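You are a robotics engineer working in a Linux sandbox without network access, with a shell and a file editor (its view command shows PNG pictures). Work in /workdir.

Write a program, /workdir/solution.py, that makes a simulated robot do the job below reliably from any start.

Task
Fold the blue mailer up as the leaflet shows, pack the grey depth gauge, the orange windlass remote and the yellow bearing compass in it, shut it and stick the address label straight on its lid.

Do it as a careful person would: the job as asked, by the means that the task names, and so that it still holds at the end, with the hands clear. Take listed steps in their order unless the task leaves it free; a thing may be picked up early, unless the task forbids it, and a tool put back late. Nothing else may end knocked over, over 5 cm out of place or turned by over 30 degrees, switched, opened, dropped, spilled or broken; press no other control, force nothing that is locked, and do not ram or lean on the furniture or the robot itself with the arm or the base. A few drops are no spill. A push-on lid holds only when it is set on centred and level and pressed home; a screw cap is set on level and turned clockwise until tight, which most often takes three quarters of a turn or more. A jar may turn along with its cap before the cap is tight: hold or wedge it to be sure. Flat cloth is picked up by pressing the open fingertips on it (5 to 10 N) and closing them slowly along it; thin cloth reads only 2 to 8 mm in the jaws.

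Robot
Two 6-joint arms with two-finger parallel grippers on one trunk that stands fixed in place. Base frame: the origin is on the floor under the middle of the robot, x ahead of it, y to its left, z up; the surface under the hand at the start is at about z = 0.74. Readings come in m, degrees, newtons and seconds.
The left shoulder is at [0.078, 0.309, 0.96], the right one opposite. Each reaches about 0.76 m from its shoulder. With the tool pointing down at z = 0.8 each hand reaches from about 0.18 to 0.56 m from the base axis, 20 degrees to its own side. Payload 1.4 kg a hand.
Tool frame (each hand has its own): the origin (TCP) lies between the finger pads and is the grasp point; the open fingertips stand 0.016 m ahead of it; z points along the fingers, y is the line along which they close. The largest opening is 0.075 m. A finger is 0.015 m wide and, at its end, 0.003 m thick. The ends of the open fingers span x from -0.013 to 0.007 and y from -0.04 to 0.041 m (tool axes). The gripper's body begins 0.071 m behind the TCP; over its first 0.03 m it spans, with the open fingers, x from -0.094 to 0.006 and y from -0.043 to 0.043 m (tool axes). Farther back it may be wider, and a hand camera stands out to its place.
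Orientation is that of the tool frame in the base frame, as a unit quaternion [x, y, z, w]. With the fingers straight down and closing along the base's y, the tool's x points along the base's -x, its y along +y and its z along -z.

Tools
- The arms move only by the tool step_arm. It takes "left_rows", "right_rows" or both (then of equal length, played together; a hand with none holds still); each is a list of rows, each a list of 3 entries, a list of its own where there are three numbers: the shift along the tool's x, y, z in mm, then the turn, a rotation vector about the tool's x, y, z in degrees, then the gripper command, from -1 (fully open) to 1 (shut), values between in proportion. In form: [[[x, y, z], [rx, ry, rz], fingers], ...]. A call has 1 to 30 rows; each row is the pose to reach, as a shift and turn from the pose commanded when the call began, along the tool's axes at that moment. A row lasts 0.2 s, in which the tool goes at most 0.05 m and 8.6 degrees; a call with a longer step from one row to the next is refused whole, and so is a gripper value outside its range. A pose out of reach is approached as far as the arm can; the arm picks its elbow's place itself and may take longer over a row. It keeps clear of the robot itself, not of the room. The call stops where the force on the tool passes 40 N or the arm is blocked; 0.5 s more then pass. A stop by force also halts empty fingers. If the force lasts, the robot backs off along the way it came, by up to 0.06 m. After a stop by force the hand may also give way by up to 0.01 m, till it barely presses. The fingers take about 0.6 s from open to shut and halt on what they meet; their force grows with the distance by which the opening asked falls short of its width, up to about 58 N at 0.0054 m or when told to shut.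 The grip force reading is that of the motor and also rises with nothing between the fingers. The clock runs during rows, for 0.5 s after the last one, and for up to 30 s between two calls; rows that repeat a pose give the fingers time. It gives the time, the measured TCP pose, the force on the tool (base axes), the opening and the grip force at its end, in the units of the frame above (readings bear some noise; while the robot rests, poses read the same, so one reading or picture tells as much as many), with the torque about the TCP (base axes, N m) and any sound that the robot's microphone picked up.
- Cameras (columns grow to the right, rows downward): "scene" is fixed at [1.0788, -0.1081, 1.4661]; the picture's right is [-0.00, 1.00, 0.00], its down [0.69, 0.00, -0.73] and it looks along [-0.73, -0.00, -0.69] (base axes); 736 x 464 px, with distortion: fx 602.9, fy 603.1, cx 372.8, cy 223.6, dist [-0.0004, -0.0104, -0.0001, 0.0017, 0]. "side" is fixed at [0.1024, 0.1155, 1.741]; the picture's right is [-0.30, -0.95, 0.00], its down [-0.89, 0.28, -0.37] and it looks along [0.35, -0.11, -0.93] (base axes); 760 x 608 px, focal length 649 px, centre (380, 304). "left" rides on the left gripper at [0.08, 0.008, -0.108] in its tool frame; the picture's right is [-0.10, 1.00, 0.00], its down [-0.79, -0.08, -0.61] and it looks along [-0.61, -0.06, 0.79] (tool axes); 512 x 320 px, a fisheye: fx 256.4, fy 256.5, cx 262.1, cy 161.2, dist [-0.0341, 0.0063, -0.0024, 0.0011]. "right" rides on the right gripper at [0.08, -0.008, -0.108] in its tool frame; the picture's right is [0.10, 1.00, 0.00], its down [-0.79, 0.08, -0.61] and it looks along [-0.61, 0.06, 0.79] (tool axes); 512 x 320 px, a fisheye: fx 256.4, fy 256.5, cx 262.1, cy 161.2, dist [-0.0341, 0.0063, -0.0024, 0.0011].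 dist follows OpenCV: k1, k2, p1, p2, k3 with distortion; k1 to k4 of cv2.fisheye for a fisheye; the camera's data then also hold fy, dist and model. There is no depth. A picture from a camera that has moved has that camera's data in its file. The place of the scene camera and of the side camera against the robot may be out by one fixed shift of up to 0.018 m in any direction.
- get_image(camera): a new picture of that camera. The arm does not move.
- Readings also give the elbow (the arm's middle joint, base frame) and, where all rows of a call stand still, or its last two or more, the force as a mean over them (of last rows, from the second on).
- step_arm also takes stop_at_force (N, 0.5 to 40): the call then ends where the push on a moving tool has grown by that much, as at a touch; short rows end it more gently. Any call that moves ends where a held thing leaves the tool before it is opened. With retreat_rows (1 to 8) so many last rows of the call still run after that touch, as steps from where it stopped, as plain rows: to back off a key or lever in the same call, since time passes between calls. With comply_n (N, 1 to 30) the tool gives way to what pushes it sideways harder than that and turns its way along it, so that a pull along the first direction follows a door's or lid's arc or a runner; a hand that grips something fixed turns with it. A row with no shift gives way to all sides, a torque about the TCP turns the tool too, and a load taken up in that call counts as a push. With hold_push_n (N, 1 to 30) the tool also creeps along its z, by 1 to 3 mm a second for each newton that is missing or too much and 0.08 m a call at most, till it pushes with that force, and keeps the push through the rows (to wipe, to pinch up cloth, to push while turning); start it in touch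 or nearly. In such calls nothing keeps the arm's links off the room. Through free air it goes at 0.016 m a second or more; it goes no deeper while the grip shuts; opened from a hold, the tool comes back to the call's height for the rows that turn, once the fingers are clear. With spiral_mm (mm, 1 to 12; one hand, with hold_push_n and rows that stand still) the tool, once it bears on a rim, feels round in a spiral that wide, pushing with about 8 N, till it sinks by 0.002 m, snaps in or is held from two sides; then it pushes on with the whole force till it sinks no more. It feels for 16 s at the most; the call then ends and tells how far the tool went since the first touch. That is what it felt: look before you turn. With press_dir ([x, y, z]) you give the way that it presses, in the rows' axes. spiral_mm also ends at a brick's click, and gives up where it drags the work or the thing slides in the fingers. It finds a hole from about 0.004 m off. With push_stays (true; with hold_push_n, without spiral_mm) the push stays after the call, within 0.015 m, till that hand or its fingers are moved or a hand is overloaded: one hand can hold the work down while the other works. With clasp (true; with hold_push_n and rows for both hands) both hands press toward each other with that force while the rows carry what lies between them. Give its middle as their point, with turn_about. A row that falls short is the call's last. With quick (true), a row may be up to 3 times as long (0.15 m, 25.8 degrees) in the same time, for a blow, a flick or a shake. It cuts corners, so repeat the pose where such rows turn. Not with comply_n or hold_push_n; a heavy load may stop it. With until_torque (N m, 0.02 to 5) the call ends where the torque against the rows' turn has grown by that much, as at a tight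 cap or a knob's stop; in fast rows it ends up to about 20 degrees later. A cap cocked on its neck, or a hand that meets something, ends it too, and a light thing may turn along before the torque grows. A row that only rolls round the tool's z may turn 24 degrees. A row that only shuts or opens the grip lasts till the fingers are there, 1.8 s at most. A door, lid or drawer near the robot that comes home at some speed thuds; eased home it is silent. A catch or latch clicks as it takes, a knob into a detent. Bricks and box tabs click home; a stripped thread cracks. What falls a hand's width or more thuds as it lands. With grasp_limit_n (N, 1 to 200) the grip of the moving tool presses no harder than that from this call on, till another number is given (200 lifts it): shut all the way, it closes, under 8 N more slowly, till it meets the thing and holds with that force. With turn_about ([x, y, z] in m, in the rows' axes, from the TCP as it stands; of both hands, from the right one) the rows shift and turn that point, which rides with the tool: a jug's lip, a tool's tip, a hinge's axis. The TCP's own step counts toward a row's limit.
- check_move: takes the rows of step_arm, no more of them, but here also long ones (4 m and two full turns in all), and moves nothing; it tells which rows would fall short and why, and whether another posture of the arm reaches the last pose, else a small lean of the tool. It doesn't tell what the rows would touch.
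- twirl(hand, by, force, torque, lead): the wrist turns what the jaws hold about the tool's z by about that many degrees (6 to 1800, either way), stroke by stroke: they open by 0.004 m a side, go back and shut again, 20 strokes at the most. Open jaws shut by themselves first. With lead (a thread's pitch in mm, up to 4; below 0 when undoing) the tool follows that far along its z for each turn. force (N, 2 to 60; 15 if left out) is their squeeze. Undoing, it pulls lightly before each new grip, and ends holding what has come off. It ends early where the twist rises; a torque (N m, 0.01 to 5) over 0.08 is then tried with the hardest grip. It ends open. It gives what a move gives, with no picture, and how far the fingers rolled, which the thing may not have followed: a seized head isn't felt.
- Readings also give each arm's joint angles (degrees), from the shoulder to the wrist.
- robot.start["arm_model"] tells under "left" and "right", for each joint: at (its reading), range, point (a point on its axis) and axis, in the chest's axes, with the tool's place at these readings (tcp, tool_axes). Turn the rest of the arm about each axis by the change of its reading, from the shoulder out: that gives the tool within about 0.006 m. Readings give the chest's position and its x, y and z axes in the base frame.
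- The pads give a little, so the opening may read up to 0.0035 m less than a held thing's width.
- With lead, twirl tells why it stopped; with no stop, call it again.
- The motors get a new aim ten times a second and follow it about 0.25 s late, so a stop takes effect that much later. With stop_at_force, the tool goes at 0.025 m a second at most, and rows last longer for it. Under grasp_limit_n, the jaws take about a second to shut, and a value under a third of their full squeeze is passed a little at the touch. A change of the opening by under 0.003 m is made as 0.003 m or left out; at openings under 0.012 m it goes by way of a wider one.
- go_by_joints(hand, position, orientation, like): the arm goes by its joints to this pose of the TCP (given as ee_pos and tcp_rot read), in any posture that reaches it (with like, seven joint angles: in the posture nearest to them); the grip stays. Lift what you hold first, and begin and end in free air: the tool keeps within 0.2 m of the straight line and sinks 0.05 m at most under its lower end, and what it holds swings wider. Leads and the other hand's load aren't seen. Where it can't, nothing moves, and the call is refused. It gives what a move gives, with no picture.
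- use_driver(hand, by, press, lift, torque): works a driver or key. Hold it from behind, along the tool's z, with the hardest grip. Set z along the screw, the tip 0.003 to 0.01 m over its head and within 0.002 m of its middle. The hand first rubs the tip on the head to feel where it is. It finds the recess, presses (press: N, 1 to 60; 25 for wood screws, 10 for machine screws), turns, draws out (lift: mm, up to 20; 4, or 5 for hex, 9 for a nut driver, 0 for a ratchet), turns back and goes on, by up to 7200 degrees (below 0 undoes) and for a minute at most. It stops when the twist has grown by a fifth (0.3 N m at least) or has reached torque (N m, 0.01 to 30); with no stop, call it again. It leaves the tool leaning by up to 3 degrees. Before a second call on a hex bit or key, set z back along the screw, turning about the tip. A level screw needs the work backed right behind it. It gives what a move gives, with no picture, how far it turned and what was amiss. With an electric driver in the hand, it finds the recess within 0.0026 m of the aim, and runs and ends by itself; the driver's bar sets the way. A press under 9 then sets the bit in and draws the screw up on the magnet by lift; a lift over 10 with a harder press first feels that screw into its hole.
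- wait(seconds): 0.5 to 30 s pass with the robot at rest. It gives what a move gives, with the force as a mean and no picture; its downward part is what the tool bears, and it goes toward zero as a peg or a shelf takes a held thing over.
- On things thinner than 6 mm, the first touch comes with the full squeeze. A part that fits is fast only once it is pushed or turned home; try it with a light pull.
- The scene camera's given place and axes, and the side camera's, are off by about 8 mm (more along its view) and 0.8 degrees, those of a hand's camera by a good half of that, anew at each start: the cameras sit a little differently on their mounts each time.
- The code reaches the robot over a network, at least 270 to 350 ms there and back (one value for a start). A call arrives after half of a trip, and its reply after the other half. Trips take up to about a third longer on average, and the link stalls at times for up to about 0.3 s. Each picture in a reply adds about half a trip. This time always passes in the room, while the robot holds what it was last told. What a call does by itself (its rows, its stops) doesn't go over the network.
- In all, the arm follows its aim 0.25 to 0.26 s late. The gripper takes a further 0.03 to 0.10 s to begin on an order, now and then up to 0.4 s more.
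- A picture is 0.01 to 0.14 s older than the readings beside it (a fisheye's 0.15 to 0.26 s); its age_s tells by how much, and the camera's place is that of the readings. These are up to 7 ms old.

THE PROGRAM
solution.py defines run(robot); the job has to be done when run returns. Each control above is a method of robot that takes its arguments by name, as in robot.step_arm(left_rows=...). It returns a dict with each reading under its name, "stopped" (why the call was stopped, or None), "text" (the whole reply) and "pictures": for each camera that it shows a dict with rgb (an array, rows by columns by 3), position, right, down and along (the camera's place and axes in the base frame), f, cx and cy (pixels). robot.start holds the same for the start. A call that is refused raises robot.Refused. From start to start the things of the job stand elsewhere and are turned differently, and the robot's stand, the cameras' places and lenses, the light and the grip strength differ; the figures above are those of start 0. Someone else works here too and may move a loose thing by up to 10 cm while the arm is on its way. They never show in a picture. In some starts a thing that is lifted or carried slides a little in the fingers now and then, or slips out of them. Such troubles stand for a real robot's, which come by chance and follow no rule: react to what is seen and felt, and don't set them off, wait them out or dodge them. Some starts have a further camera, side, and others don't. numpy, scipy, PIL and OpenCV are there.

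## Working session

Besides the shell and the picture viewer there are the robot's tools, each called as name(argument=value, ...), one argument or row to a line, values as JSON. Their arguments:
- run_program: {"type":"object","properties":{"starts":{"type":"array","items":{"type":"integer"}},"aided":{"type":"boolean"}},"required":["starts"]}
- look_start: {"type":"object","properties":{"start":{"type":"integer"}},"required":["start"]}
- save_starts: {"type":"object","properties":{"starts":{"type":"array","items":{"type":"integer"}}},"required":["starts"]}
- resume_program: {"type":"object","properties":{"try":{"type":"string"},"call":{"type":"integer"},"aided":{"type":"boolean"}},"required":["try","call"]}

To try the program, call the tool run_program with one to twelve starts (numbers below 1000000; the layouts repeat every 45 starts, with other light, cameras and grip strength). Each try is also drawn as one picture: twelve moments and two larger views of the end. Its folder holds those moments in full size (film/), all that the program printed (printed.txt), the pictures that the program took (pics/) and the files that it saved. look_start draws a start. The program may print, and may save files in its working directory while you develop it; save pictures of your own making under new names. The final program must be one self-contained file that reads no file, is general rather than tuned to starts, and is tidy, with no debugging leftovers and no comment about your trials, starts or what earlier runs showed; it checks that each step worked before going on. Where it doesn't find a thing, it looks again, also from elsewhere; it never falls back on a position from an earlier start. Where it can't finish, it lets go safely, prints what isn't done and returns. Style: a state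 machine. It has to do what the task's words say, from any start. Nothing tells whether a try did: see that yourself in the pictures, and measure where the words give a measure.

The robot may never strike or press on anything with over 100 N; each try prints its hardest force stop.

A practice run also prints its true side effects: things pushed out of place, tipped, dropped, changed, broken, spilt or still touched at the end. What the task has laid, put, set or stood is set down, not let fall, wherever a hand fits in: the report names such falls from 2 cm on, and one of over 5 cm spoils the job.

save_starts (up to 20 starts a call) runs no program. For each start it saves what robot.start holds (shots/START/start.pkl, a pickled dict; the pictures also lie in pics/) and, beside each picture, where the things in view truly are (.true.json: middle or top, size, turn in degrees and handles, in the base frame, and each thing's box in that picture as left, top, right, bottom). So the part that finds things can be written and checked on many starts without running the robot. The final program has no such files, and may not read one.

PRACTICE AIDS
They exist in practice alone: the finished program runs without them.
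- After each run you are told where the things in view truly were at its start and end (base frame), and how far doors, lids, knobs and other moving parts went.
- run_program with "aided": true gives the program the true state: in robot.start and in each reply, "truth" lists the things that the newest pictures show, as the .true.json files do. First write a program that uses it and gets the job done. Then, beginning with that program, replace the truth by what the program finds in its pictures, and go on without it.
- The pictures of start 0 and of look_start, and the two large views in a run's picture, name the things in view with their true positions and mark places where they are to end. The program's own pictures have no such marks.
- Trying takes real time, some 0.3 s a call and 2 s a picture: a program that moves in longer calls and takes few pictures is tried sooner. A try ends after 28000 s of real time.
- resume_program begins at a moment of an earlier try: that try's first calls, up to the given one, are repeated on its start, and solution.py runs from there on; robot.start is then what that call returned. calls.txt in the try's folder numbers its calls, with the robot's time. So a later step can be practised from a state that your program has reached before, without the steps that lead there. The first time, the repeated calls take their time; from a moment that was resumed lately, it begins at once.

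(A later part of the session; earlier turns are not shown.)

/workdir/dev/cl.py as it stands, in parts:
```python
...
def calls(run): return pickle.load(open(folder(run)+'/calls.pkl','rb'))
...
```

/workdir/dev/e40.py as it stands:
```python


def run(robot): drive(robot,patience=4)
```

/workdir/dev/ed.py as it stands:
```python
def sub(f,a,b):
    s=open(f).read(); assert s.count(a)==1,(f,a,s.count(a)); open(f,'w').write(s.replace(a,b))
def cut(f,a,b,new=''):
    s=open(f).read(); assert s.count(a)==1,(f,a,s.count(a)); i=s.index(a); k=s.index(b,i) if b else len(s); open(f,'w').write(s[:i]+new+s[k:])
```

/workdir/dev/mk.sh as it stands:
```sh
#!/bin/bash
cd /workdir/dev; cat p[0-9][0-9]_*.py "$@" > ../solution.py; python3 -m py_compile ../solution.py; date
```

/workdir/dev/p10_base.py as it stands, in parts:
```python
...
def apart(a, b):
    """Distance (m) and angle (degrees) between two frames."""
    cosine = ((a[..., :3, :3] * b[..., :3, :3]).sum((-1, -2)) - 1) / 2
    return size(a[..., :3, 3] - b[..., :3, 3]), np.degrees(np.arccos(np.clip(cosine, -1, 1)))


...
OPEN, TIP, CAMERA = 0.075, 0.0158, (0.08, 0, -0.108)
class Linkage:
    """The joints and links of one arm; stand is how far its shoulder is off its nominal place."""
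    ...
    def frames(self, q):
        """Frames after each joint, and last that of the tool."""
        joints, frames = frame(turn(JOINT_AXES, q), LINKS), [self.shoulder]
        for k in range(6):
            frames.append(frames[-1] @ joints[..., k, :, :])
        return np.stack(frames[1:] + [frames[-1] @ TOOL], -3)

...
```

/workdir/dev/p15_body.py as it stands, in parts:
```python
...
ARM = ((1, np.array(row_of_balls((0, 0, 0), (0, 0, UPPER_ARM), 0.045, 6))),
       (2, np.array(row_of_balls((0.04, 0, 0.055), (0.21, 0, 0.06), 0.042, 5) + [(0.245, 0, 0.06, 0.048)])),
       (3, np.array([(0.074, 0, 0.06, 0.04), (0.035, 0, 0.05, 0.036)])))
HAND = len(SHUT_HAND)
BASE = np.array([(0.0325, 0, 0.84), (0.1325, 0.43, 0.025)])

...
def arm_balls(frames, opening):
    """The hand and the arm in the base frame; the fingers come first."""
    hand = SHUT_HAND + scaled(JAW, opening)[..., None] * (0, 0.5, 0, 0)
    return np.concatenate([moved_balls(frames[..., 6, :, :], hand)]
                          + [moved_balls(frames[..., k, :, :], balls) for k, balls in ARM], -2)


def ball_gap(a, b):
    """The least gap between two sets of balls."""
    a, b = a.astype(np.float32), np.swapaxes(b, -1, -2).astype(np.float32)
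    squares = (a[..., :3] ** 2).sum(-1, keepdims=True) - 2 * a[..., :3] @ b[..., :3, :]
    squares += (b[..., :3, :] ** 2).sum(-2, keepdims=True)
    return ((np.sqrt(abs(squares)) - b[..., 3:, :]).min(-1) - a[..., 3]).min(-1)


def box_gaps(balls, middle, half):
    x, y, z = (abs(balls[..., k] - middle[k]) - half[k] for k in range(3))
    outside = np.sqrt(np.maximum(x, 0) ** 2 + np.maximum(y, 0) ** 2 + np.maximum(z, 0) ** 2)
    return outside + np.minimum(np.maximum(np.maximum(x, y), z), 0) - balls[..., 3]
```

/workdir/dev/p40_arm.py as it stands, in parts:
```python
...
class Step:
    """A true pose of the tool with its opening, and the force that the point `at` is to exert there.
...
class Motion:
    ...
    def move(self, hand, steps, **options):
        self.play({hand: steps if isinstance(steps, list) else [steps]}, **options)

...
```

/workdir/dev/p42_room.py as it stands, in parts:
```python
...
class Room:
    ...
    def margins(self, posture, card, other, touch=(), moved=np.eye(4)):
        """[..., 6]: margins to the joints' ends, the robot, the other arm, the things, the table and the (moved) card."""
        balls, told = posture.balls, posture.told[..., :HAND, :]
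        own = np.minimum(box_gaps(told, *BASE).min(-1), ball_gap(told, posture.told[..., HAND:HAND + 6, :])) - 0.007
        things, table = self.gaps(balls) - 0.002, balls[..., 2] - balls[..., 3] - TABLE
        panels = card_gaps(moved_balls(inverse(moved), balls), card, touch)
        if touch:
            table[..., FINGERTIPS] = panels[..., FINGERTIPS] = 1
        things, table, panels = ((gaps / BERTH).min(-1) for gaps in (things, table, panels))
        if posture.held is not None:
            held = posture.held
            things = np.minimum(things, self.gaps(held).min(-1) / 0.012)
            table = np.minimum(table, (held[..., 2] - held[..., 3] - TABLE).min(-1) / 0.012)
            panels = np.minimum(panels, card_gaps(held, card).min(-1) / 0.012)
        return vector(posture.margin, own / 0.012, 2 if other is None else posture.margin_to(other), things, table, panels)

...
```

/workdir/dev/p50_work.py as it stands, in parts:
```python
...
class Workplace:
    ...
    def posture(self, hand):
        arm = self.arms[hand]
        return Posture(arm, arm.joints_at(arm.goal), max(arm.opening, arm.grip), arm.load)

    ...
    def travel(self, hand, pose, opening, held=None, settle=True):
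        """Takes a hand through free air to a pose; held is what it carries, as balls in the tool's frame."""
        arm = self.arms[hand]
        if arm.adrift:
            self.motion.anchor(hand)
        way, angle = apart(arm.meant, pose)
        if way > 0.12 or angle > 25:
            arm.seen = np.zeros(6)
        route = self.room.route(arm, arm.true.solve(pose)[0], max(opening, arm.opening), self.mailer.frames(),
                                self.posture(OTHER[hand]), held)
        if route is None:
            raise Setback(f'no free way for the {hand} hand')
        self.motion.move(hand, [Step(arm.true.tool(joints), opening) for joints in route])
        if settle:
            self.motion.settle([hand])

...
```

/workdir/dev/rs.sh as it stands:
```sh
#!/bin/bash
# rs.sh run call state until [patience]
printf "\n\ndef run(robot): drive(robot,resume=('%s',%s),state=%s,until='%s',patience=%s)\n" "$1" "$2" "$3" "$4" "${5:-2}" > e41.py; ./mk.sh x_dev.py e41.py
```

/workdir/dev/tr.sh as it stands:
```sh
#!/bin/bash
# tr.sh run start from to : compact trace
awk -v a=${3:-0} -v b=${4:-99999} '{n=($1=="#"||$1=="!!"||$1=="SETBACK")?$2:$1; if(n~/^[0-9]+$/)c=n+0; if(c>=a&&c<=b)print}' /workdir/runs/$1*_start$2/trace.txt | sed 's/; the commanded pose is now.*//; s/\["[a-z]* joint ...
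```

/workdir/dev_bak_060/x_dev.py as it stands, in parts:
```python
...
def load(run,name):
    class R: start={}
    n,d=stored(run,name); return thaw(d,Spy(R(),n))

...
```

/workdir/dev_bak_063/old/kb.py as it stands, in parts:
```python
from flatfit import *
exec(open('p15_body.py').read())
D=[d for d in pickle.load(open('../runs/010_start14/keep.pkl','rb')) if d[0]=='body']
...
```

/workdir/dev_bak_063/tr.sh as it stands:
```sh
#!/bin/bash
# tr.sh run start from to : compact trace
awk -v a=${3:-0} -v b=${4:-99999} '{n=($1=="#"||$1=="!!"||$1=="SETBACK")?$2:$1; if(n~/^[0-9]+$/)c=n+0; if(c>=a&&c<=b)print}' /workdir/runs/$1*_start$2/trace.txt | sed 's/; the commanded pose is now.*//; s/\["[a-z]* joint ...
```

run_program(
  starts=[6],
)

```text
start 6: the program ran to its end; ended at 63 s after 26 calls; force stops 0; side effects: none; picture: runs/068_start6/film.png
truly, at the start (base frame, m): blue mailer middle [0.245, -0.02, 0.741], turned -75.0 degrees; grey depth gauge middle [0.514, 0.3, 0.758], turned -104.0 degrees; blue mailer inside top [0.249, -0.019, 0.743], turned -75.0 degrees; orange windlass remote middle [0.426, 0.318, 0.758], turned -97.0 degrees; yellow bearing compass middle [0.343, 0.334, 0.758], turned -101.0 degrees; address label middle [0.43, -0.271, 0.815], turned -68.0 degrees; blue mailer back wall middle [0.337, 0.005, 0.741], turned to -0.0 degrees (shut 90.0, open 0.0); blue mailer front wall middle [0.154, -0.044, 0.741], turned to 0.0 degrees (shut 90.0, open 0.0); blue mailer right outer wall middle [0.281, -0.152, 0.741], turned to 0.0 degrees (shut 90.0, open 0.0); blue mailer right back ear middle [0.369, -0.119, 0.741], turned to 0.0 degrees (shut 90.0, open 0.0); blue mailer left outer wall middle [0.21, 0.113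, 0.741], turned to 0.0 degrees (shut 90.0, open 0.0); blue mailer right wall top middle [0.29, -0.188, 0.741], turned to 0.0 degrees (shut 90.0, open 0.0); blue mailer right front ear middle [0.188, -0.167, 0.741], turned to -0.0 degrees (shut 90.0, open 0.0); blue mailer left back ear middle [0.303, 0.128, 0.741], turned to 0.0 degrees (shut 90.0, open 0.0); blue mailer lid middle [0.427, 0.029, 0.741], turned to -0.0 degrees (shut 90.0, open 0.0); blue mailer left front ear middle [0.122, 0.079, 0.741], turned to -0.0 degrees (shut 90.0, open 0.0)
truly, at the end (base frame, m): blue mailer middle [0.271, -0.094, 0.741], turned -72.0 degrees; grey depth gauge middle [0.514, 0.3, 0.758], turned -104.0 degrees; blue mailer inside top [0.275, -0.092, 0.743], turned -72.0 degrees; orange windlass remote middle [0.426, 0.318, 0.758], turned -97.0 degrees; yellow bearing compass middle [0.343, 0.334, 0.758], turned -101.0 degrees; address label middle [0.429, -0.277, 0.815], turned -64.0 degrees; blue mailer right front ear middle [0.222, -0.244, 0.742], turned to 0.0 degrees (shut 90.0, open 0.0); blue mailer right outer wall middle [0.314, -0.224, 0.742], turned to 0.0 degrees (shut 90.0, open 0.0); blue mailer right wall top middle [0.325, -0.259, 0.742], turned to 0.0 degrees (shut 90.0, open 0.0); blue mailer right inner wall middle [0.337, -0.293, 0.742], turned to 0.0 degrees (shut 90.0, open 0.0); blue mailer front wall middle [0.181, -0.123, 0.742], turned to 0.0 degrees (shut 90.0, open 0.0); blue mailer right back ear middle [0.4, -0.185, 0.742], turned to 0.0 degrees (shut 90.0, open 0.0); blue mailer back wall middle [0.361, -0.064, 0.742], turned to 0.0 degrees (shut 90.0, open 0.0); label feeder middle [0.463, -0.26, 0.777], turned -64.0 degrees; blue mailer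 left front ear middle [0.142, -0.002, 0.742], turned to 0.0 degrees (shut 90.0, open 0.0); instrument board middle [0.431, 0.317, 0.744], turned -101.0 degrees
truly, parts that move: blue mailer back wall turns from 90 (shut) to 0 (open) degrees: -0 at the start, -0 to -0 on the way, 0 at the end; blue mailer front wall turns from 90 (shut) to 0 (open) degrees: 0 at the start, 0 to 0 on the way, 0 at the end; blue mailer right outer wall turns from 90 (shut) to 0 (open) degrees: 0 at the start, 0 to 0 on the way, 0 at the end; blue mailer right back ear turns from 90 (shut) to 0 (open) degrees: 0 at the start, 0 to 0 on the way, 0 at the end; blue mailer left outer wall turns from 90 (shut) to 0 (open) degrees: 0 at the start, 0 to 0 on the way, -0 at the end; blue mailer right wall top turns from 90 (shut) to 0 (open) degrees: 0 at the start, 0 to 0 on the way, 0 at the end; blue mailer right front ear turns from 90 (shut) to 0 (open) degrees: -0 at the start, -0 to -0 on the way, 0 at the end; blue mailer left back ear turns from 90 (shut) to 0 (open) degrees: 0 at the start, 0 to 0 on the way, 0 at the end
0 check 29 None hand 7 arm 50 step None
0.04 check 29 None hand 7 arm 50 step None
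0.075 check 26 t's body hand -3 arm 50 step 26
0 check 29 None hand -4 arm 50 step None
0.04 check 28 t's body hand -2 arm 50 step 28
0.075 check 20 t's body hand -3 arm 50 step 20
```

```bash
cd /workdir/dev; ./mk.sh x_dev.py e40.py; cat > t52.py <<'E'
from lib import *
from cl import calls
for run,n,h in(('063_start6',409,'right'),('063_start6',430,'right'),('063_start6',432,'right'),('063_start10',318,'right')):
    C=calls(run); k=[i for i,c in enumerate(C) if c['n']==n][0]; c,p=C[k]['arms'][h],C[k-1]['arms'][h]; L=Linkage(h)
    print(run,n,C[k]['rows'][h],'op before %.0f told %.0f now %.0f'%(1000*p['opening'],1000*c['grip'],1000*c['opening']),[round(1000*box_gaps(arm_balls(L.frames(c['aim']),o)[:HAND],*BASE).min()) for o in(p['opening'],c['grip'],OPEN)])
E
OMP_NUM_THREADS=1 python3 t52.py; cat p60_hands.py
```

```text
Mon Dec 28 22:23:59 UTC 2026
063_start6 409 3 op before 75 told 35 now 67 [14, 15, 14]
063_start6 430 6 op before 75 told 75 now 75 [14, 14, 14]
063_start6 432 6 op before 75 told 75 now 75 [15, 15, 15]
063_start10 318 10 op before 75 told 0 now 0 [-2, 16, -2]


# ---------------------------------------------------------------- choosing hands and places, and doing the folds

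ROOMY, TIGHT = 0.7, 0.45
EITHER = (-1, 1)
ANY_LEAN = [(-180, 180), (-50, 50), (-45, 45)]
BACK_EAR_GRIP = [(0.08, 0.115), (0.02, 0.047), (-90, 120), EITHER]
WALL_GRIP = [(-0.042, 0.03), (0.022, 0.045), (-46, 46), EITHER]
FRONT_GRIP = [(-0.08, 0.08), (0.022, 0.04), (-46, 46), EITHER]
ANY_PUSH = [(0.016, 0.022)] + 2 * [(-180, 180), (-58, 58), (-45, 45)]
INNER_GRIP = [(-0.045, 0.045), (0.025, 0.052), (-100, 100), EITHER]
ROLL = [(-0.03, 0.025), (-45, 10), (14, 30)]
SEAT = [(-0.02, 0.02), EITHER, (-25, 25), (-14, 14), (0.004, 0.05)]


def card_balls(mailer):
    """The mailer's cut edges as balls in its own frame."""
    index = np.flatnonzero(SAMPLE_CUT & ~SAMPLE_SLIT)[::2]
    points = carry(mailer.at(np.eye(4)).frames()[SAMPLE_PANEL[index]], vector(*SAMPLE_PLACE[index].T, CARD / 2))
    return vector(*points.T, CARD / 2)


def hands_for(name):
    """Both hands, first the one on that panel's side."""
    return ('left', 'right') if name.startswith('left') else ('right', 'left')


def either(hands, build, bounds):
    """The options to do one errand with one of these hands."""
    return [[Errand(hand, build, bounds)] for hand in hands]


class Hands(Workplace):
    """Plans manoeuvres and carries them out.

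    An option is a list of errands: the first is to be done now, the others must be possible at the same place.
    """

    def __init__(self, robot):
        super().__init__(robot)
        self.wish = None        # the spot where the mailer had best lie
        self.cramped = False    # whether the last errand found no room, so that another spot is to be tried
        self.unsure = {}        # ranges of the folds that were worked on and are not yet measured
        self.letting_go = None  # the hand that helps with one errand, and its steps to leave the mailer
        self.hoist = None       # the hand that holds the back wall up, its step to do so, and its steps to leave
        self.carrier = None     # the hand that carries an item or the label

    def free_hands(self, first='left'):
        busy = self.hoist[0] if self.hoist else self.carrier
        return [hand for hand in (first, OTHER[first]) if hand != busy]

    def states_of(self, worker):
        """A function that gives the states through which a worker takes the mailer, wherever that then lies."""
        folds = [step.card.folds for step in worker().steps][::-2]
        return lambda: [self.mailer] + [self.mailer.folded(state) for state in folds[::-1]]

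    def bearing_down(self, press=15):
        """Makes the errands on which the other hand could hold the mailer still for a worker."""
        def hold(worker):
            pushes, states, hand = worker().steps, self.states_of(worker), OTHER[worker.hand]
            if not self.locked:
                return [Errand(hand, lambda *p: bear_down(states(), pushes, press, *p), [
                    (-0.05, 0.06 if self.mailer.folds['back'] > 3 else 0.24), (-0.16, 0.16), (-180, 180), (-40, 40), (0.035, 0.07)])]
            side = hand if hand in self.locked else self.locked[0]
            return [Errand(hand, lambda *p: wall_grip(states(), side, 12, *p), WALL_GRIP),
                    Errand(hand, lambda *p: wall_grip(states(), 'front', 10, *p), FRONT_GRIP)][:len(self.locked)]
        return hold

    def roomiest(self, errands, other, enough=ROOMY):
        """The plan for the first of the errands that has room, else the best one."""
        plans = []
        for errand in errands:
            plans.append(self.plan(errand, other))
            if plans[-1].margin > enough:
                break
        return max(plans, key=lambda plan: plan.margin)

    def team(self, errand, hold):
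        """The least margin and the plans of a worker and its helper, who take turns to make room for each other."""
        teams, other = [], None
        for attempt in range(3):
            worker = self.plan(errand, other)
            if worker.margin < 0 and other is None:
                return worker.margin, worker, None
            helper = self.roomiest(hold(worker), self.sweep(worker))
            teams.append((min(worker.margin, helper.margin), worker, helper))
            if helper.margin > min(teams[0][1].margin - 0.01, ROOMY) and worker.margin > min(teams[0][1].margin - 0.15, ROOMY):
                break
            other = self.sweep(self.roomiest(hold(worker), self.sweep(worker, 0.08)) if attempt == 0 else helper)
        return max(teams, key=lambda team: team[0])

    def choose(self, options, hold=None):
        """The least margin, the errand and the helper's errand of the first option that has room, else of the best."""
        best = (-np.inf,)
        for errand, *others in options:
            if hold:
                margin, worker, helper = self.team(errand, hold)
            else:
                worker, helper = self.plan(errand, self.parked(OTHER[errand.hand])), None
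                margin = worker.margin
            margin = min([margin] + [self.plan(other).margin for other in others if margin > 0])
            best = max(best, (margin, worker, helper), key=lambda choice: choice[0])
            if margin > ROOMY:
                break
        return best

    def station(self, errands):
        """The errands' least margin with the mailer at the spot that suits them best, and that spot."""
        balls, back, start = card_balls(self.mailer), inverse(self.mailer.place), spot_of(self.mailer.place)
        cuts = np.cumsum([3] + [len(errand.bounds) for errand in errands[:-1]])
        lack = min(self.room.gaps(moved_balls(self.mailer.place, balls)).min(), 0)

        def margins(tries):
            spots, *numbers = np.split(tries, cuts, 1)
            places, halfway = on_table(spots), on_table((spots + start) / 2)
            return np.column_stack(
                [self.room.gaps(moved_balls(places, balls)).min(1) / 0.008,
                 (self.room.gaps(moved_balls(halfway, balls)).min(1) - lack) / 0.008 + 1.5]
                + [self.margins(errand.hand, errand.build(*own.T), None, places @ back) for errand, own in zip(errands, numbers)])

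        wish = self.wish + self.cramped * self.random.uniform(-1, 1, 3) * (0.04, 0.05, 25)
        bounds = [(0.26, 0.44), (wish[1] - 0.12, wish[1] + 0.1), (-35, 30)]
        best = optimise(lambda tries: merit(margins(tries), -size((tries[:, :3] - wish) / (0.15, 0.5, 80))),
                        *zip(*bounds + [bound for errand in errands for bound in errand.bounds]), self.random, 360, 8)[0]
        return margins(best[None]).min(), best[:3]

    def way_to(self, spot):
        """Places through which the mailer can slide to a spot, or None."""
        balls, start, share = card_balls(self.mailer), spot_of(self.mailer.place), np.linspace(0, 1, 13)[:, None]

        def places(bends):
            bulge = bends[..., None, :3] * (1 - share) + bends[..., None, 3:] * share
            return on_table(start + share * (spot - start) + 4 * share * (1 - share) * bulge * (0.05, 0.05, 20))

        ends = self.room.gaps(moved_balls(on_table([start, spot]), balls)).min(1)
        wanted = np.minimum(0.006, np.minimum(ends[0] + 0.01 * share, ends[1] + 0.01 * (1 - share)))[:, 0]

        def lack(bends):
            return np.maximum(wanted - self.room.gaps(moved_balls(places(bends), balls)).min(-1), 0).max(-1)

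        bends = np.zeros(6)
        if lack(bends) > 0.001:
            bends = optimise(lambda tries: -lack(tries) - 0.0005 * size(tries), [-1] * 6, [1] * 6, self.random, 60, 6)[0]
        return list(places(bends)[2::2]) if lack(bends) < 0.005 else None

    def handles(self):
        """The standing flaps by which the mailer can be slid before it has a finished wall."""
        return [side + ' back ear' for side in ('right', 'left') if 65 < self.mailer.folds[side + ' back ear'] < 110]

    def slide(self, spot):
        """Slides the mailer to a spot, by a finished wall or else by a standing ear; tells whether it could."""
        way = self.way_to(spot)
        if way is None:
            return False

        def states():
            raised = [shift(0, 0, 0.002) @ place for place in [self.mailer.place] + way]
            return [self.mailer] + [self.mailer.at(place) for place in raised + way[-1:]]

        options = [option for side in self.locked for option in either(
            hands_for(side), lambda *p, side=side: wall_grip(states(), side, 0, *p), WALL_GRIP)]
        options = options or [option for name in self.handles() for option in either(
            hands_for(name), lambda *p, name=name: crank(self.mailer, name, [name], states(), [], 0, *p), BACK_EAR_GRIP)]
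        margin, worker, _ = self.choose(options)
        if margin < 0.15:
            return False
        self.park(OTHER[worker.hand])
        steps = self.arrive(worker)
        self.grasp(worker.hand, steps)
        self.motion.move(worker.hand, steps['work'][:-1], speed=0.012, rate=3)
        self.motion.settle([worker.hand])
        self.mailer = steps['work'][-1].card
        self.motion.move(worker.hand, steps['work'][-1:] + steps['leave'], speed=0.015, slips=3)
        self.look(self.eyes.views(worker.hand, 'scene'), 0.007, 3)
        return True

    def prepare(self, options, hold=None):
        """Plans an errand and its helper, if need be after sliding the mailer to where there is room for them."""
        margin, worker, helper = self.choose(options, hold)
        if margin < TIGHT and (self.locked or self.handles()) and self.mailer.folds['lid'] < 60:
            stations = []
            for errands in options:
                stations.append(self.station(errands))
                if stations[-1][0] > ROOMY:
                    break
            for better, spot in sorted(stations, key=lambda station: -station[0]):
                if better > margin + 0.1 and self.slide(spot):
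                    margin, worker, helper = self.choose(options, hold)
                    break
        self.cramped = margin < 0.05
        if self.cramped:
            raise Setback('there is no room for the hands')
        return worker, helper

    def arrive(self, errand, doubts=(), held=None):
        """Takes a hand to the start of its errand, looks at the mailer again, and gives the manoeuvre."""
        first, before = errand()['hover'][0], self.mailer.place
        self.travel(errand.hand, first.pose, first.told, held)
        self.look(self.eyes.views(errand.hand, 'scene'), doubts=doubts)
        way, angle = apart(before, self.mailer.place)
        if way > 0.012 or angle > 5:
            raise Setback('the mailer has moved')
        steps = errand()
        self.motion.move(errand.hand, steps['hover'])
        self.motion.settle([errand.hand])
        return steps

    def grasp(self, hand, steps, force=25, thinnest=0.001):
        self.motion.move(hand, steps['enter'], speed=0.012)
        for limit in sorted({25, force}) if steps['shut'] else ():
            self.motion.move(hand, steps['shut'], grasp_limit_n=limit)
            if self.arms[hand].opening < thinnest:
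                raise Setback('the fingers hold nothing')

    def begin(self, options, hold=None, doubts=()):
        """Plans one of the options, sets the helper on if it has one, and takes the worker to its start."""
        if self.hoist:
            worker = self.roomiest([errand for errand, *_ in options if errand.hand != self.hoist[0]], self.posture(self.hoist[0]))
            if worker.margin < 0.05:
                self.cramped = True
                raise Setback('there is no room beside the hand that holds the back wall')
            return worker, self.arrive(worker, doubts)
        worker, helper = self.prepare(options, hold)
        self.park(worker.hand if helper else OTHER[worker.hand])
        if helper:
            steps = self.arrive(helper)
            self.grasp(helper.hand, steps)
            self.motion.move(helper.hand, steps['work'][-1], speed=0.008)
            self.letting_go = helper.hand, steps['leave']
        return worker, self.arrive(worker, doubts)

    def let_go(self):
        if self.letting_go:
            (hand, steps), self.letting_go = self.letting_go, None
            self.motion.move(hand, steps, speed=0.015, slips=3)

    def lower_hoist(self):
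        if self.hoist:
            (hand, _, steps), self.hoist = self.hoist, None
            self.letting_go = hand, steps
        self.let_go()

    def verify(self, hand, expected):
        """Lets go of the mailer and measures the folds that were worked on."""
        self.mailer = self.mailer.folded(expected)
        self.let_go()
        self.measure(self.free_hands(hand), self.unsure)
        self.unsure = {}

    def withdraw(self, hand):
        """Frees a hand from whatever it was doing, far enough for its fingers to be clear of a wall between them."""
        arm, card = self.arms[hand], self.mailer.frames()
        pose, squeezing = arm.pose, arm.grip < arm.opening - 0.0008
        opening = min(arm.opening + 0.018, OPEN) if squeezing else arm.opening

        def margin(tool):
            joints, stretch = arm.true.solve(tool)
            margins = self.room.margins(Posture(arm, joints, opening), card, self.posture(OTHER[hand]))
            return min(margins.min(), stretch / 5, 1.3)

        if squeezing or arm.load.any() or margin(pose) < 1.3 or carry(pose, (0, 0, TIP))[2] < TABLE + 0.075:
            ways = [length * unit(Z * up - pose[:3, 2]) for length in (0.08, 0.045) for up in (0, 0.6, 3)]
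            away = max((shift(*way) @ pose for way in ways), key=margin)
            self.motion.move(hand, [Step(pose, opening)] * 3 + [Step(away, opening)], speed=0.012, slips=3, grasp_limit_n=200)

    def recover(self):
        """After a setback: takes the hands away and looks how things stand."""
        if self.mailer is None:
            return
        helper, self.letting_go = self.letting_go and self.letting_go[0], None
        if self.hoist and (self.cramped or self.arms[self.hoist[0]].opening < 0.001):
            helper, self.hoist = self.hoist[0], None
            self.unsure['back'] = (30, 90)
        if self.hoist:
            self.motion.move(*self.hoist[:2], speed=0.008, slips=3)
        free = self.free_hands(OTHER[helper or 'right'])
        for hand in free:
            self.withdraw(hand)
        for hand in free:
            self.park(hand)
        if self.eyes.calibrated:
            middle = carry(self.mailer.place, 0.03 * Z)
            self.look([self.behold(free[self.random.integers(len(free))], middle), self.eyes.view('scene')], 0.01, 4,
                      ranges=self.unsure)
            self.measure(free, self.unsure)
            self.unsure = {}

    def pinch(self, name, along):
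        """Creases a flat flap, so that its edge stands off the table."""
        worker, steps = self.begin(self.pinching(name, along))
        hand, rest = worker.hand, self.mailer.folds[name]
        self.unsure = {name: (0, 40)}
        self.motion.move(hand, steps['land'], speed=0.006)
        self.motion.move(hand, steps['squeeze'], grasp_limit_n=8)
        for part in (steps['lift'][:4], steps['lift'][4:]):
            self.motion.move(hand, part, grasp_limit_n=8, rate=3)
        caught = self.arms[hand].opening > 1.5 * steps['lift'][0].told
        self.motion.wait(10 if caught else 0.5)
        self.motion.move(hand, steps['leave'], grasp_limit_n=200, slips=3)
        self.verify(hand, {name: 0.6 * (rest + worker.numbers[3]) - 7 if caught else rest})

    def pinching(self, name, along):
        return either(hands_for(name), lambda *p: edge_pinch(self.mailer, name, *p), [along, EITHER, (-35, 35), (31, 50)])

    def push_over(self, name, along, top, press):
        """Pushes a creased flap far over, so that it springs back to upright."""
        def states():
            angles = [angle for angle in (35, 55, 75, 95, 115, 130, 139) if self.mailer.folds[name] + 5 < angle < top - 3]
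            return [self.mailer] + [self.mailer.folded({name: angle}) for angle in angles + [top, 0.595 * top]]

        worker, steps = self.begin(either(hands_for(name), lambda *p: push(states(), name, name, *p), [along] + ANY_PUSH),
                                   self.bearing_down(press), {name: 3})
        hand, ears = worker.hand, [side + ' front ear' for side in SIDE if name == 'front']
        self.unsure = {name: (0, 105)} | dict.fromkeys(ears, (-25, -5))
        self.motion.move(hand, steps['enter'], speed=0.012)
        boost = self.motion.bear(hand, steps['fold'], speed=0.008)
        self.motion.follow({hand: [steps['fold'][-1].boosted(boost)]}, speed=0.008)
        self.motion.wait(12)
        self.motion.move(hand, [step.boosted(min(boost, 1)) for step in steps['leave']], speed=0.015)
        self.verify(hand, {name: 0.595 * top} | dict.fromkeys(ears, -14))

    def cranking(self, name, crease, tops, bounds, hands, end=None, gap=0.022):
        """The options to crank a crease by a flap. A flap that leads another crease is held a little farther in,
        because card that is bent back does not spring back."""
        def build(top, *grip):
            mailer = self.mailer.folded({name: self.mailer.folds[name] + 7 * (name != crease)})
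            return stroke(mailer, name, crease, top, springs_to(top) if end is None else end, 5 * (name != crease), *grip, gap=gap)

        return [option for top in tops for option in either(hands, lambda *p, top=top: build(top, *p), bounds)]

    def crank_over(self, crease, options, doubts, force=200):
        worker, steps = self.begin(options, self.bearing_down(), doubts)
        hand, top = worker.hand, steps['work'][-1].card.folds[crease]
        self.grasp(hand, steps, force)
        rest = self.mailer.folds[crease]
        self.unsure = {crease: (min(rest, top) - 10, max(rest, 0.6 * top) + 6)}
        self.motion.move(hand, steps['work'])
        self.motion.wait(10)
        self.motion.move(hand, steps['ease'] + steps['leave'], speed=0.02, slips=3)
        self.verify(hand, {crease: top if top < rest else max(0.59 * top - (7 if crease == 'back' else 2), rest)})

    def squeeze_over(self, name, top):
        """Folds a wing far over against the lid, so that it springs back to square."""
        def build(*p):
            return squeeze([self.mailer] + bending(self.mailer, {name: top}, {name: springs_to(top)}), name, *p)

        worker, steps = self.begin(either(hands_for(name), build, [(0.185, 0.215), (0.04, 0.048), (-75, 75), (0, 25), EITHER]),
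                                   self.bearing_down(), {name: 3, 'lid': 3})
        hand, count = worker.hand, 1 + int(np.argmax([step.card.folds[name] for step in steps['fold']]))
        self.unsure = {name: (30, 110)}
        self.motion.move(hand, steps['enter'], speed=0.012)
        self.motion.move(hand, steps['fold'][:count], speed=0.008, slips=3, grasp_limit_n=200)
        self.motion.wait(10)
        self.motion.move(hand, steps['fold'][count:] + steps['leave'], speed=0.012, slips=3)
        self.verify(hand, {name: 0.58 * top})

    def raising(self, side, folds=()):
        def states():
            mailer = self.mailer.folded(dict(folds))
            rest = np.array([mailer.folds[name] for name in wall_parts(side)])
            bends = [(angle, rest[1] + 5 * give, rest[2] + 11 * give) for angle, give in
                     ((7, 0.4), (18, 0.8), (32, 1), (48, 1), (64, 1), (80, 1), (88, 1)) if angle > rest[0] + 4]
            return [mailer] + [mailer.folded(dict(zip(wall_parts(side), bend))) for bend in bends + [(48, *rest[1:])]]

        return Errand(side, lambda *p: push(states(), side + ' inner', side + ' outer', *p), [(-0.035, 0.035)] + ANY_PUSH)

    def rolling(self, side, folds=()):
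        return Errand(side, lambda *p: roll(self.mailer.folded(dict(folds)), side, *p), ROLL)

    def raise_side(self, side):
        """Creases a side wall by pushing its inner wall up."""
        outer, top, inner = wall_parts(side)
        steps = self.begin([[self.raising(side)]], self.bearing_down(), {inner: 3})[1]
        self.unsure = {outer: (0, 70), inner: (0, 80)}
        self.motion.move(side, steps['enter'], speed=0.012)
        self.motion.move(side, steps['fold'], speed=0.008)
        self.motion.wait(4)
        self.motion.move(side, steps['leave'], speed=0.015)
        self.verify(side, {outer: 45, inner: self.mailer.folds[inner] + 2})

    def roll_side(self, side):
        outer, top, inner = wall_parts(side)
        steps = self.begin([[self.rolling(side)]], self.bearing_down(), {outer: 3, inner: 3})[1]
        self.unsure, clicks = {outer: (30, 90), inner: (10, 110)}, self.motion.clicks
        self.motion.move(side, steps['enter'] + steps['bend'][:3], speed=0.01, grasp_limit_n=200)
        self.motion.follow({side: steps['bend'][3:]}, 0.004, speed=0.006, slips=3)
        self.mailer = self.mailer.folded({top: 54})
        self.motion.follow({side: steps['comb']}, 0.004, speed=0.006, slips=3)
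        self.motion.wait(8)
        self.motion.follow({side: steps['squeeze']}, 0.003, speed=0.004, slips=3)
        for shut in (steps['shut'][:2], steps['shut'][2:]):
            if self.motion.clicks == clicks:
                self.motion.move(side, shut, slips=3, grasp_limit_n=40)
        for step in steps['drag']:
            if self.motion.clicks == clicks:
                self.motion.move(side, [step] * 2, speed=0.002, slips=3, grasp_limit_n=6)
        self.motion.move(side, steps['leave'], speed=0.012, slips=3, grasp_limit_n=200)
        self.check_lock(side, clicks)

    def seat_side(self, side):
        clicks, options = self.motion.clicks, either(hands_for(side), lambda *p: seat(self.mailer, side, *p), SEAT)
        worker, steps = self.begin(options, doubts={side + ' outer': 2})
        self.unsure = {side + ' outer': (30, 90), side + ' inner': (10, 110)}
        self.motion.move(worker.hand, steps['enter'], speed=0.008)
        for step in steps['work']:
            self.motion.move(worker.hand, [step] * 2, speed=0.003)
        self.motion.move(worker.hand, steps['leave'], speed=0.01)
        self.check_lock(side, clicks)

    def check_lock(self, side, clicks):
        """Takes a wall as locked if its tabs have clicked, and else measures how it stands."""
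        standing = dict(zip(wall_parts(side), (90, 82, 98)))
        if self.motion.clicks == clicks:
            self.verify(side, standing)
            if self.mailer.folds[side + ' outer'] < 82:
                self.mailer = self.mailer.folded({side + ' top': 54, side + ' inner': 62})
            return
        self.locked.append(side)
        self.unsure = {}
        self.mailer = self.mailer.folded(standing | dict.fromkeys(ears_of(side), 90) | {'front': 88.5, 'back': 89})
        self.lower_hoist()
        self.look(self.eyes.views(*SIDE, 'scene'), 0.008, 4, {'lid': 3})
```

```bash
cd /workdir/dev; python3 - <<'E'
from ed import *
sub('p15_body.py',"+ [(0.245, 0, 0.06, 0.048)])),","+ [(0.245, 0, 0.06, 0.048)]\n                    + [ball for s in (-1, 1) for ball in ((0.025, 0.043 * s, 0.047, 0.045), (0, 0.025 * s, 0, 0.045))])),")
sub('p15_body.py',"BASE = np.array([(0.0325, 0, 0.84), (0.1325, 0.43, 0.025)])","BASE = np.array([(0.0325, 0, 0.83), (0.1325, 0.43, 0.035)])\nTRUNK = np.array([(0, 0, 1.2), (0.105, 0.345, 0.4)])")
sub('p42_room.py',"own = np.minimum(box_gaps(told, *BASE).min(-1), ball_gap(told, posture.told[..., HAND:HAND + 6, :])) - 0.007",
"own = np.minimum(box_gaps(told, *BASE), box_gaps(told, *TRUNK)).min(-1)\n        own = np.minimum(own, ball_gap(told, posture.told[..., HAND:HAND + 6, :])) - 0.007")
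sub('p50_work.py',"""        way, angle = apart(arm.meant, pose)
        if way > 0.12""","""        if arm.grip > opening + 0.01:
            self.motion.move(hand, Step(arm.meant, opening))
        way, angle = apart(arm.meant, pose)
        if way > 0.12""")
E
OMP_NUM_THREADS=1 OPENBLAS_NUM_THREADS=1 python3 t49.py | tail -32 | awk '{print}' | sort -k8 | tail -40 | cut -c1-70 | awk '$NF+0>5'; ./rs.sh 066_start5 902 None 'done' 1; python3 -c "
import pickle; print({k:v[0] for k,v in pickle.load(open('/workdir/runs/066_start5/cp.pkl','rb')).items()})"
```

```text
('own', 'every row is in reach') 35
('fore', 'wrist') 117 [-10.  -8.  -1.   4.   7.]
('fbase', 'palm') 12 [-9. -8. -7.  4.  7.]
('fore', 'palm') 23 [-6. -6. -1.  5.  7.]
('finger', 'palm') 10 [-8. -6. -2.  3.  8.]
('finger', 'wrist') 57 [-9. -8. -3.  5.  8.]
('fbase', 'fore') 36 [-9. -6.  2.  7. 10.]
('fbase', 'wrist') 80 [-9. -7.  1.  7. 10.]
('palm', 'wrist') 80 [-9. -8. -3.  2. 10.]
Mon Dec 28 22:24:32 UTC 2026
{860: 'fold the lid flaps', 873: 'fold the lid flaps', 902: 'shut the lid'}
```

resume_program(
  try="066_start5",
  call=902,
  aided=true,
)

```text
start 5: the program ran to its end; ended at 1979 s after 107 calls; force stops 0; side effects: none; picture: runs/069_start5/film.png
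truly, at the start (base frame, m): blue mailer middle [0.345, 0.011, 0.741], turned -67.0 degrees; grey depth gauge middle [0.619, 0.311, 0.758], turned -99.0 degrees; blue mailer inside top [0.349, 0.012, 0.743], turned -67.0 degrees; orange windlass remote middle [0.529, 0.321, 0.758], turned -92.0 degrees; yellow bearing compass middle [0.445, 0.33, 0.758], turned -96.0 degrees; address label middle [0.561, -0.291, 0.815], turned -67.0 degrees; blue mailer front wall middle [0.258, -0.027, 0.741], turned to 0.0 degrees (shut 90.0, open 0.0); blue mailer right front ear middle [0.31, -0.144, 0.741], turned to -0.0 degrees (shut 90.0, open 0.0); blue mailer right outer wall middle [0.4, -0.115, 0.741], turned to 0.0 degrees (shut 90.0, open 0.0); blue mailer left front ear middle [0.209, 0.091, 0.741], turned to -0.0 degrees (shut 90.0, open 0.0); blue mailer right wall top middle [0.414, -0.149, 0.741], turned to 0.0 degrees (shut 90.0, open 0.0); blue mailer back wall middle [0.433, 0.048, 0.741], turned to -0.0 degrees (shut 90.0, open 0.0); blue mailer left outer wall middle [0.291, 0.136, 0.741], turned to 0.0 degrees (shut 90.0, open 0.0); blue mailer right inner wall middle [0.428, -0.183, 0.741], turned to 0.0 degrees (shut 90.0, open 0.0); blue mailer right back ear middle [0.482, -0.07, 0.741], turned to 0.0 degrees (shut 90.0, open 0.0); blue mailer left wall top middle [0.277, 0.17, 0.741], turned to 0.0 degrees (shut 90.0, open 0.0)
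truly, at the end (base frame, m): blue mailer middle [0.373, 0.002, 0.741], turned -92.0 degrees; grey depth gauge middle [0.395, 0.056, 0.752], turned 178.0 degrees; orange windlass remote middle [0.381, 0.005, 0.752], turned 179.0 degrees; address label middle [0.374, -0.017, 0.808], turned -93.0 degrees; blue mailer right wall top middle [0.371, -0.098, 0.809], turned to 80.8 degrees (shut 90.0, open 0.0); blue mailer left wall top middle [0.376, 0.102, 0.809], turned to 82.5 degrees (shut 90.0, open 0.0); instrument board middle [0.534, 0.321, 0.744], turned -96.0 degrees; blue mailer right outer wall middle [0.371, -0.102, 0.775], turned to 89.7 degrees (shut 90.0, open 0.0); blue mailer left outer wall middle [0.376, 0.105, 0.775], turned to 89.6 degrees (shut 90.0, open 0.0); blue mailer right inner wall middle [0.371, -0.095, 0.777], turned to 98.5 degrees (shut 90.0, open 0.0); blue mailer left inner wall middle [0.376, 0.098, 0.776], turned to 96.8 degrees (shut 90.0, open 0.0); blue mailer left lid wing middle [0.377, 0.094, 0.781], turned to 89.6 degrees (shut 90.0, open 0.0); label feeder middle [0.596, -0.276, 0.777], turned -67.0 degrees; blue mailer lid middle [0.374, 0.002, 0.806], turned to 91.1 degrees (shut 90.0, open 0.0); blue mailer front wall middle [0.312, 0.003, 0.775], turned to 89.3 degrees (shut 90.0, open 0.0); blue mailer tuck flap middle [0.315, 0.003, 0.774], turned to 88.5 degrees (shut 90.0, open 0.0)
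truly, parts that move: blue mailer front wall turns from 90 (shut) to 0 (open) degrees: 0 at the start, 0 to 89.8 on the way, 89.3 at the end; blue mailer right front ear turns from 90 (shut) to 0 (open) degrees: -0 at the start, -0 to 89.6 on the way, 89.6 at the end; blue mailer right outer wall turns from 90 (shut) to 0 (open) degrees: 0 at the start, 0 to 89.7 on the way, 89.7 at the end; blue mailer left front ear turns from 90 (shut) to 0 (open) degrees: -0 at the start, -0 to 89.6 on the way, 89.5 at the end; blue mailer right wall top turns from 90 (shut) to 0 (open) degrees: 0 at the start, 0 to 80.8 on the way, 80.8 at the end; blue mailer back wall turns from 90 (shut) to 0 (open) degrees: -0 at the start, -0 to 91.1 on the way, 91.1 at the end; blue mailer left outer wall turns from 90 (shut) to 0 (open) degrees: 0 at the start, 0 to 89.6 on the way, 89.6 at the end; blue mailer right inner wall turns from 90 (shut) to 0 (open) degrees: 0 at the start, 0 to 98.6 on the way, 98.5 at the end
END done 1009 t1979 cpu17 lid=91 Rinner=98 Rtop=81 Linner=97 Ltop=82 tuck=88
```

```bash
cd /workdir/dev; W=200 ./tr.sh 069 5; OMP_NUM_THREADS=1 python3 cl.py 069_start5 920 1009 "lid,tuck,front,back"; cat p58_label.py
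```

```text
# 902 shut the lid t1789 cpu1 | 
 choose 1.0 l [0.004, 0.036, 10.036, -17.767, -0.195] help 1.0 [-0.01, 28.27, -44.54, -6.12] 10s
 910 look rs q0.80 (0.366 0.008 -1) | Louter 93/90
 922 look ls q0.65 (0.367 0.007 -2) | Louter 93/90
 954 held lid=91.1 tuck=88.6 l op 70.1 lag 5.6 F [-1. 1. 3.] r op 0.0 lag 5.5 F [ 0. 1. 10.]
 963 look lr q0.66 (0.366 0.008 -1) | lid 88/91 Louter 93/90 tuck 92/89
 963 look lr q0.66 (0.366 0.008 -1) | Louter 93/90
# 963 shut the lid t1888 cpu12 | lid=91 Rinner=98 Rtop=81 Linner=97 Ltop=82
# 963 peel the label t1888 cpu12 | lid=91 Rinner=98 Rtop=81 Linner=97 Ltop=82
 966 sight label True 0.80 (0.555 -0.291 23) [0.561, -0.291, 0.815] yaw -67 tilt 0
 choose 0.9 r [-0.019, -12.928, 24.099, 0.997, -0.535, 35.18] 1s
 973 sight label True 0.57 (0.551 -0.290 25) [0.561, -0.291, 0.815] yaw -67 tilt 0
# 983 lay the label t1924 cpu14 | lid=91 Rinner=98 Rtop=81 Linner=97 Ltop=82
 987 look ls q0.62 (0.365 0.006 -1) | Louter 93/90
# 994 press the label t1945 cpu15 | lid=91 Rinner=98 Rtop=81 Linner=97 Ltop=82
 998 look rs q0.79 (0.366 0.006 -2) | Louter 93/90
 choose 1.9 r [-0.436, 0.001] 0s
 1002 look rs q0.73 (0.365 0.006 -2) | Louter 93/90
 1008 look rs q0.76 (0.365 0.006 -2) lid=87 | lid 87/91 Louter 93/90
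# 1008 clear away t1973 cpu17 | lid=91 Rinner=98 Rtop=81 Linner=97 Ltop=82 tuck=88
920 settle[2762] l1 lag[0,0,0] op20 F[2,-1,0]
923 arrive[2762] l1 lag[1,2,0] op20 F[-1,1,0]
924 settle[2762] l1 lag[-1,-1,0] op20 F[-2,2,-1]
925 shut_lid[2764] l2 lag[1,0,0] op20 F[1,-1,1] | lid=1 tuck=45 fr=90 bk=89 @373,1,741 y-91
927 shut_lid[2765] l18 lag[5,-1,6] op70 F[-1,0,2] | lid=42 tuck=66 fr=90 bk=91 @373,1,741 y-91
929 follow[2767] l3 lag[0,0,1] op64 F[-1,0,3] | lid=50 tuck=71 fr=90 bk=91 @373,1,741 y-91
931 follow[2767] l2 lag[1,1,1] op60 F[-2,0,3] | lid=51 tuck=82 fr=90 bk=91 @375,1,741 y-91
933 follow[2767] l2 lag[3,1,2] op54 F[-1,-1,2] | lid=51 tuck=96 fr=90 bk=91 @375,1,741 y-91
935 follow[2767] l1 lag[3,1,1] op54 F[-2,0,2] | lid=52 tuck=97 fr=90 bk=91 @375,1,741 y-91
937 follow[2767] l1 lag[3,1,0] op54 F[-2,0,2] | lid=52 tuck=97 fr=90 bk=91 @375,1,741 y-91
939 follow[2767] l2 lag[0,1,0] op50 F[-2,1,2] | lid=54 tuck=103 fr=90 bk=90 @375,1,741 y-91
941 follow[2767] l1 lag[-2,1,-2] op46 F[-3,0,3] | lid=56 tuck=108 fr=90 bk=90 @375,1,741 y-91
943 follow[2767] l1 lag[-2,1,-2] op46 F[-3,0,2] | lid=56 tuck=109 fr=90 bk=90 @375,1,741 y-91
945 follow[2767] l2 lag[0,1,0] op46 F[-2,0,3] | lid=59 tuck=112 fr=90 bk=90 @375,1,741 y-91
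947 follow[2767] l2 lag[1,1,0] op46 F[-3,2,2] | lid=63 tuck=112 fr=90 bk=90 @375,1,741 y-91
949 follow[2767] l2 lag[2,1,1] op46 F[-3,0,2] | lid=65 tuck=112 fr=90 bk=90 @375,1,741 y-91
951 shut_lid[2769] l14 lag[0,-2,-5] op70 F[0,0,2] | lid=91 tuck=89 fr=89 bk=91 @374,1,741 y-91
953 wait[2770]
955 shut_lid[2771] l5 lag[3,-2,1] op70 F[0,-1,-1] | lid=91 tuck=89 fr=89 bk=91 @374,1,741 y-91
957 let_go[2772] r5 lag[-2,-1,-1] op0 F[-2,0,0] | lid=91 tuck=89 fr=89 bk=91 @373,1,741 y-91
959 travel[2773] l1 lag[2,-3,2] op30 F[0,1,0]
960 travel[2773] l5 lag[2,-1,3] op30 F[1,-1,0]
962 travel[2773] r16 lag[0,1,2] op30 F[-1,-1,0]
964 travel[2796] l10 lag[1,1,3] op30 F[1,1,1]
965 travel[2797] r17 lag[1,0,2] op30 F[1,0,0]
967 travel[2799] r30 lag[-90,-15,153] op20 F[1,0,1]
968 travel[2799] r9 lag[1,0,-2] op20 F[0,0,2]
969 settle[2799] r1 lag[0,-1,1] op20 F[0,0,2]
970 settle[2799] r1 lag[-1,1,-2] op20 F[0,1,1]
971 settle[2799] r1 lag[1,-1,1] op20 F[0,0,-2]
974 approach[2799] r1 lag[0,1,1] op20 F[0,0,-1]
975 settle[2799] r1 lag[-1,1,-1] op20 F[0,0,0]
976 settle[2799] r1 lag[0,-2,-1] op20 F[0,0,0]
977 settle[2799] r1 lag[0,2,0] op20 F[1,1,-2]
978 peel_lab[2800] r4 lag[1,0,1] op20 F[-1,0,0] | lid=91 tuck=89 bk=91 @373,1,741 y-91
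980 peel_lab[2802] r2 lag[2,1,8] op0 F[-1,0,2] | lid=91 tuck=89 bk=91 @373,1,741 y-91
982 peel_lab[2803] r14 lag[1,0,4] op0 F[1,0,-1] | lid=91 tuck=89 fr=89 bk=91 @373,1,741 y-91
984 travel[2812] r21 lag[-1,-2,2] op0 F[1,-1,1]
985 travel[2813] l9 lag[2,-1,0] op30 F[1,0,0]
988 lay_labe[2815] r2 lag[-1,-1,2] op0 F[0,0,0] | lid=91 tuck=89 fr=89 bk=91 @373,1,741 y-91
990 settle[2816] r1 lag[-1,0,-1] op0 F[-1,1,-1]
991 lay_labe[2817] r13 lag[1,1,9] op0 F[-1,-3,3] | lid=91 tuck=88 fr=89 bk=91 @374,2,741 y-91
993 lay_labe[2819] r13 lag[0,-1,2] op8 F[0,0,0] | lid=91 tuck=88 fr=89 bk=91 @373,2,741 y-92
995 travel l9 lag[1,1,4] op30 F[-1,0,0]
996 travel r3 lag[1,2,1] op30 F[0,1,0]
999 travel r21 lag[0,-2,0] op34 F[0,1,1]
1000 settle r1 lag[0,0,0] op34 F[-2,-2,0]
1003 arrive r1 lag[-1,0,1] op34 F[0,-2,-1]
1004 settle r1 lag[0,0,-1] op34 F[-1,0,0]
1005 press_la r30 lag[-33,1,-42] op34 F[1,1,2]
1006 press_la r23 lag[2,2,0] op34 F[3,2,0]
1009 travel r17 lag[0,0,2] op34 F[2,0,2]


# ---------------------------------------------------------------- ways to handle the label

LABEL_SPOT, LABEL_HOLD = (0.0, -0.02, 0.0703), -0.035


def label_grip(across, askew, pitch, flip):
    """The tool's pose in the label's frame when it holds the end that stands out from the feeder."""
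    rotation = turn(Y, pitch) @ turn(Z, askew) @ turn(Y, -90) @ leaning(90 * sign(flip))
    return tool_at(rotation, vector(LABEL_HOLD, across, 0), (0.001, 0, TIP))


def label_point(pitch):
    """From the label's frame as it lies to its frame once it is free in fingers that are pitched down."""
    return hinge(vector(LABEL_HOLD, 0, 0), Y, pitch)


def peel(mailer, place, across, askew, pitch, flip):
    """Takes the label by its free end and peels it off the feeder."""
    pose, gap = place @ label_grip(across, askew, pitch, flip), 0.02
    margins = [(0.031 - abs(across)) / 0.005, (0.04 + across * np.sign(askew) - 0.03 * abs(np.sin(np.radians(askew)))) / 0.03]
    lift = [place @ shift(0.1 * length, 0, 0.45 * length) @ inverse(place) @ pose for length in (0.02, 0.05, 0.08)]
    return Manoeuvre(
        margins=margins, hover=[Step(place @ shift(-0.03, 0, 0.03 * np.tan(np.radians(pitch))) @ inverse(place) @ pose, gap, card=mailer)],
        enter=[Step(pose, gap, card=mailer)], shut=[Step(pose, 0)] * 2,
        lift=[Step(up, 0) for up in lift] + [Step(shift(0, 0, 0.035) @ lift[-1], 0, card=mailer)])


def apply_label(mailer, grip, pitch, about, slope):
    """Lays the held label on the lid, far end first, and draws the finger out from under it."""
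    spot = mailer.place @ frame(turn(Z, 90 + 90 * sign(about)), LABEL_SPOT)

    def step(share, up, opening=0.0, back=0.0, touch=('lid',)):
        rise, length = np.radians(share * slope), LABEL.half[0] - LABEL_HOLD
        pose = spot @ shift(length * (1 - np.cos(rise)), 0, length * np.sin(rise) + up) @ label_point(slope - pitch) @ grip
        return Step(backed_off(pose, back), opening, card=mailer, touch=touch)

    return Manoeuvre(
        liking=-((slope - 15) / 40) ** 2, hover=[step(1, 0.02, touch=())],
        lower=[step(1, 0.003), step(0.7, 0.003), step(0.4, 0.003), step(0, 0.004)],
        leave=[step(0, 0.007, 0.008), step(0, 0.001, 0.008, 0.025), step(0, 0.02, 0.008, 0.035, ())])


def dab(mailer, place, flip, lean):
    """Presses a label that lies on the lid down with both fingertips, a finger's width at a time."""
    rotation, opening = leaning(90 + 90 * sign(flip), 0, lean), 0.034

    def step(along, up=0.0, force=0.0, card=None):
        pose = place @ tool_at(rotation, vector(along, 0, up), vector(corner(lean), 0, TIP))
        return Step(pose, opening, -force * Z, card=card, touch=['lid'])

    spots = np.linspace(-0.038, 0.038, 8)
    return Manoeuvre(
        liking=-(lean / 20) ** 2, hover=[step(spots[0], 0.02, card=mailer)],
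        work=[s for along in spots for s in (step(along, 0.006), step(along), step(along, 0, 6), step(along, 0, 6),
                                             step(along), step(along, 0.006))],
        leave=[step(spots[-1], 0.006, card=mailer), step(spots[-1], 0.04)])
```

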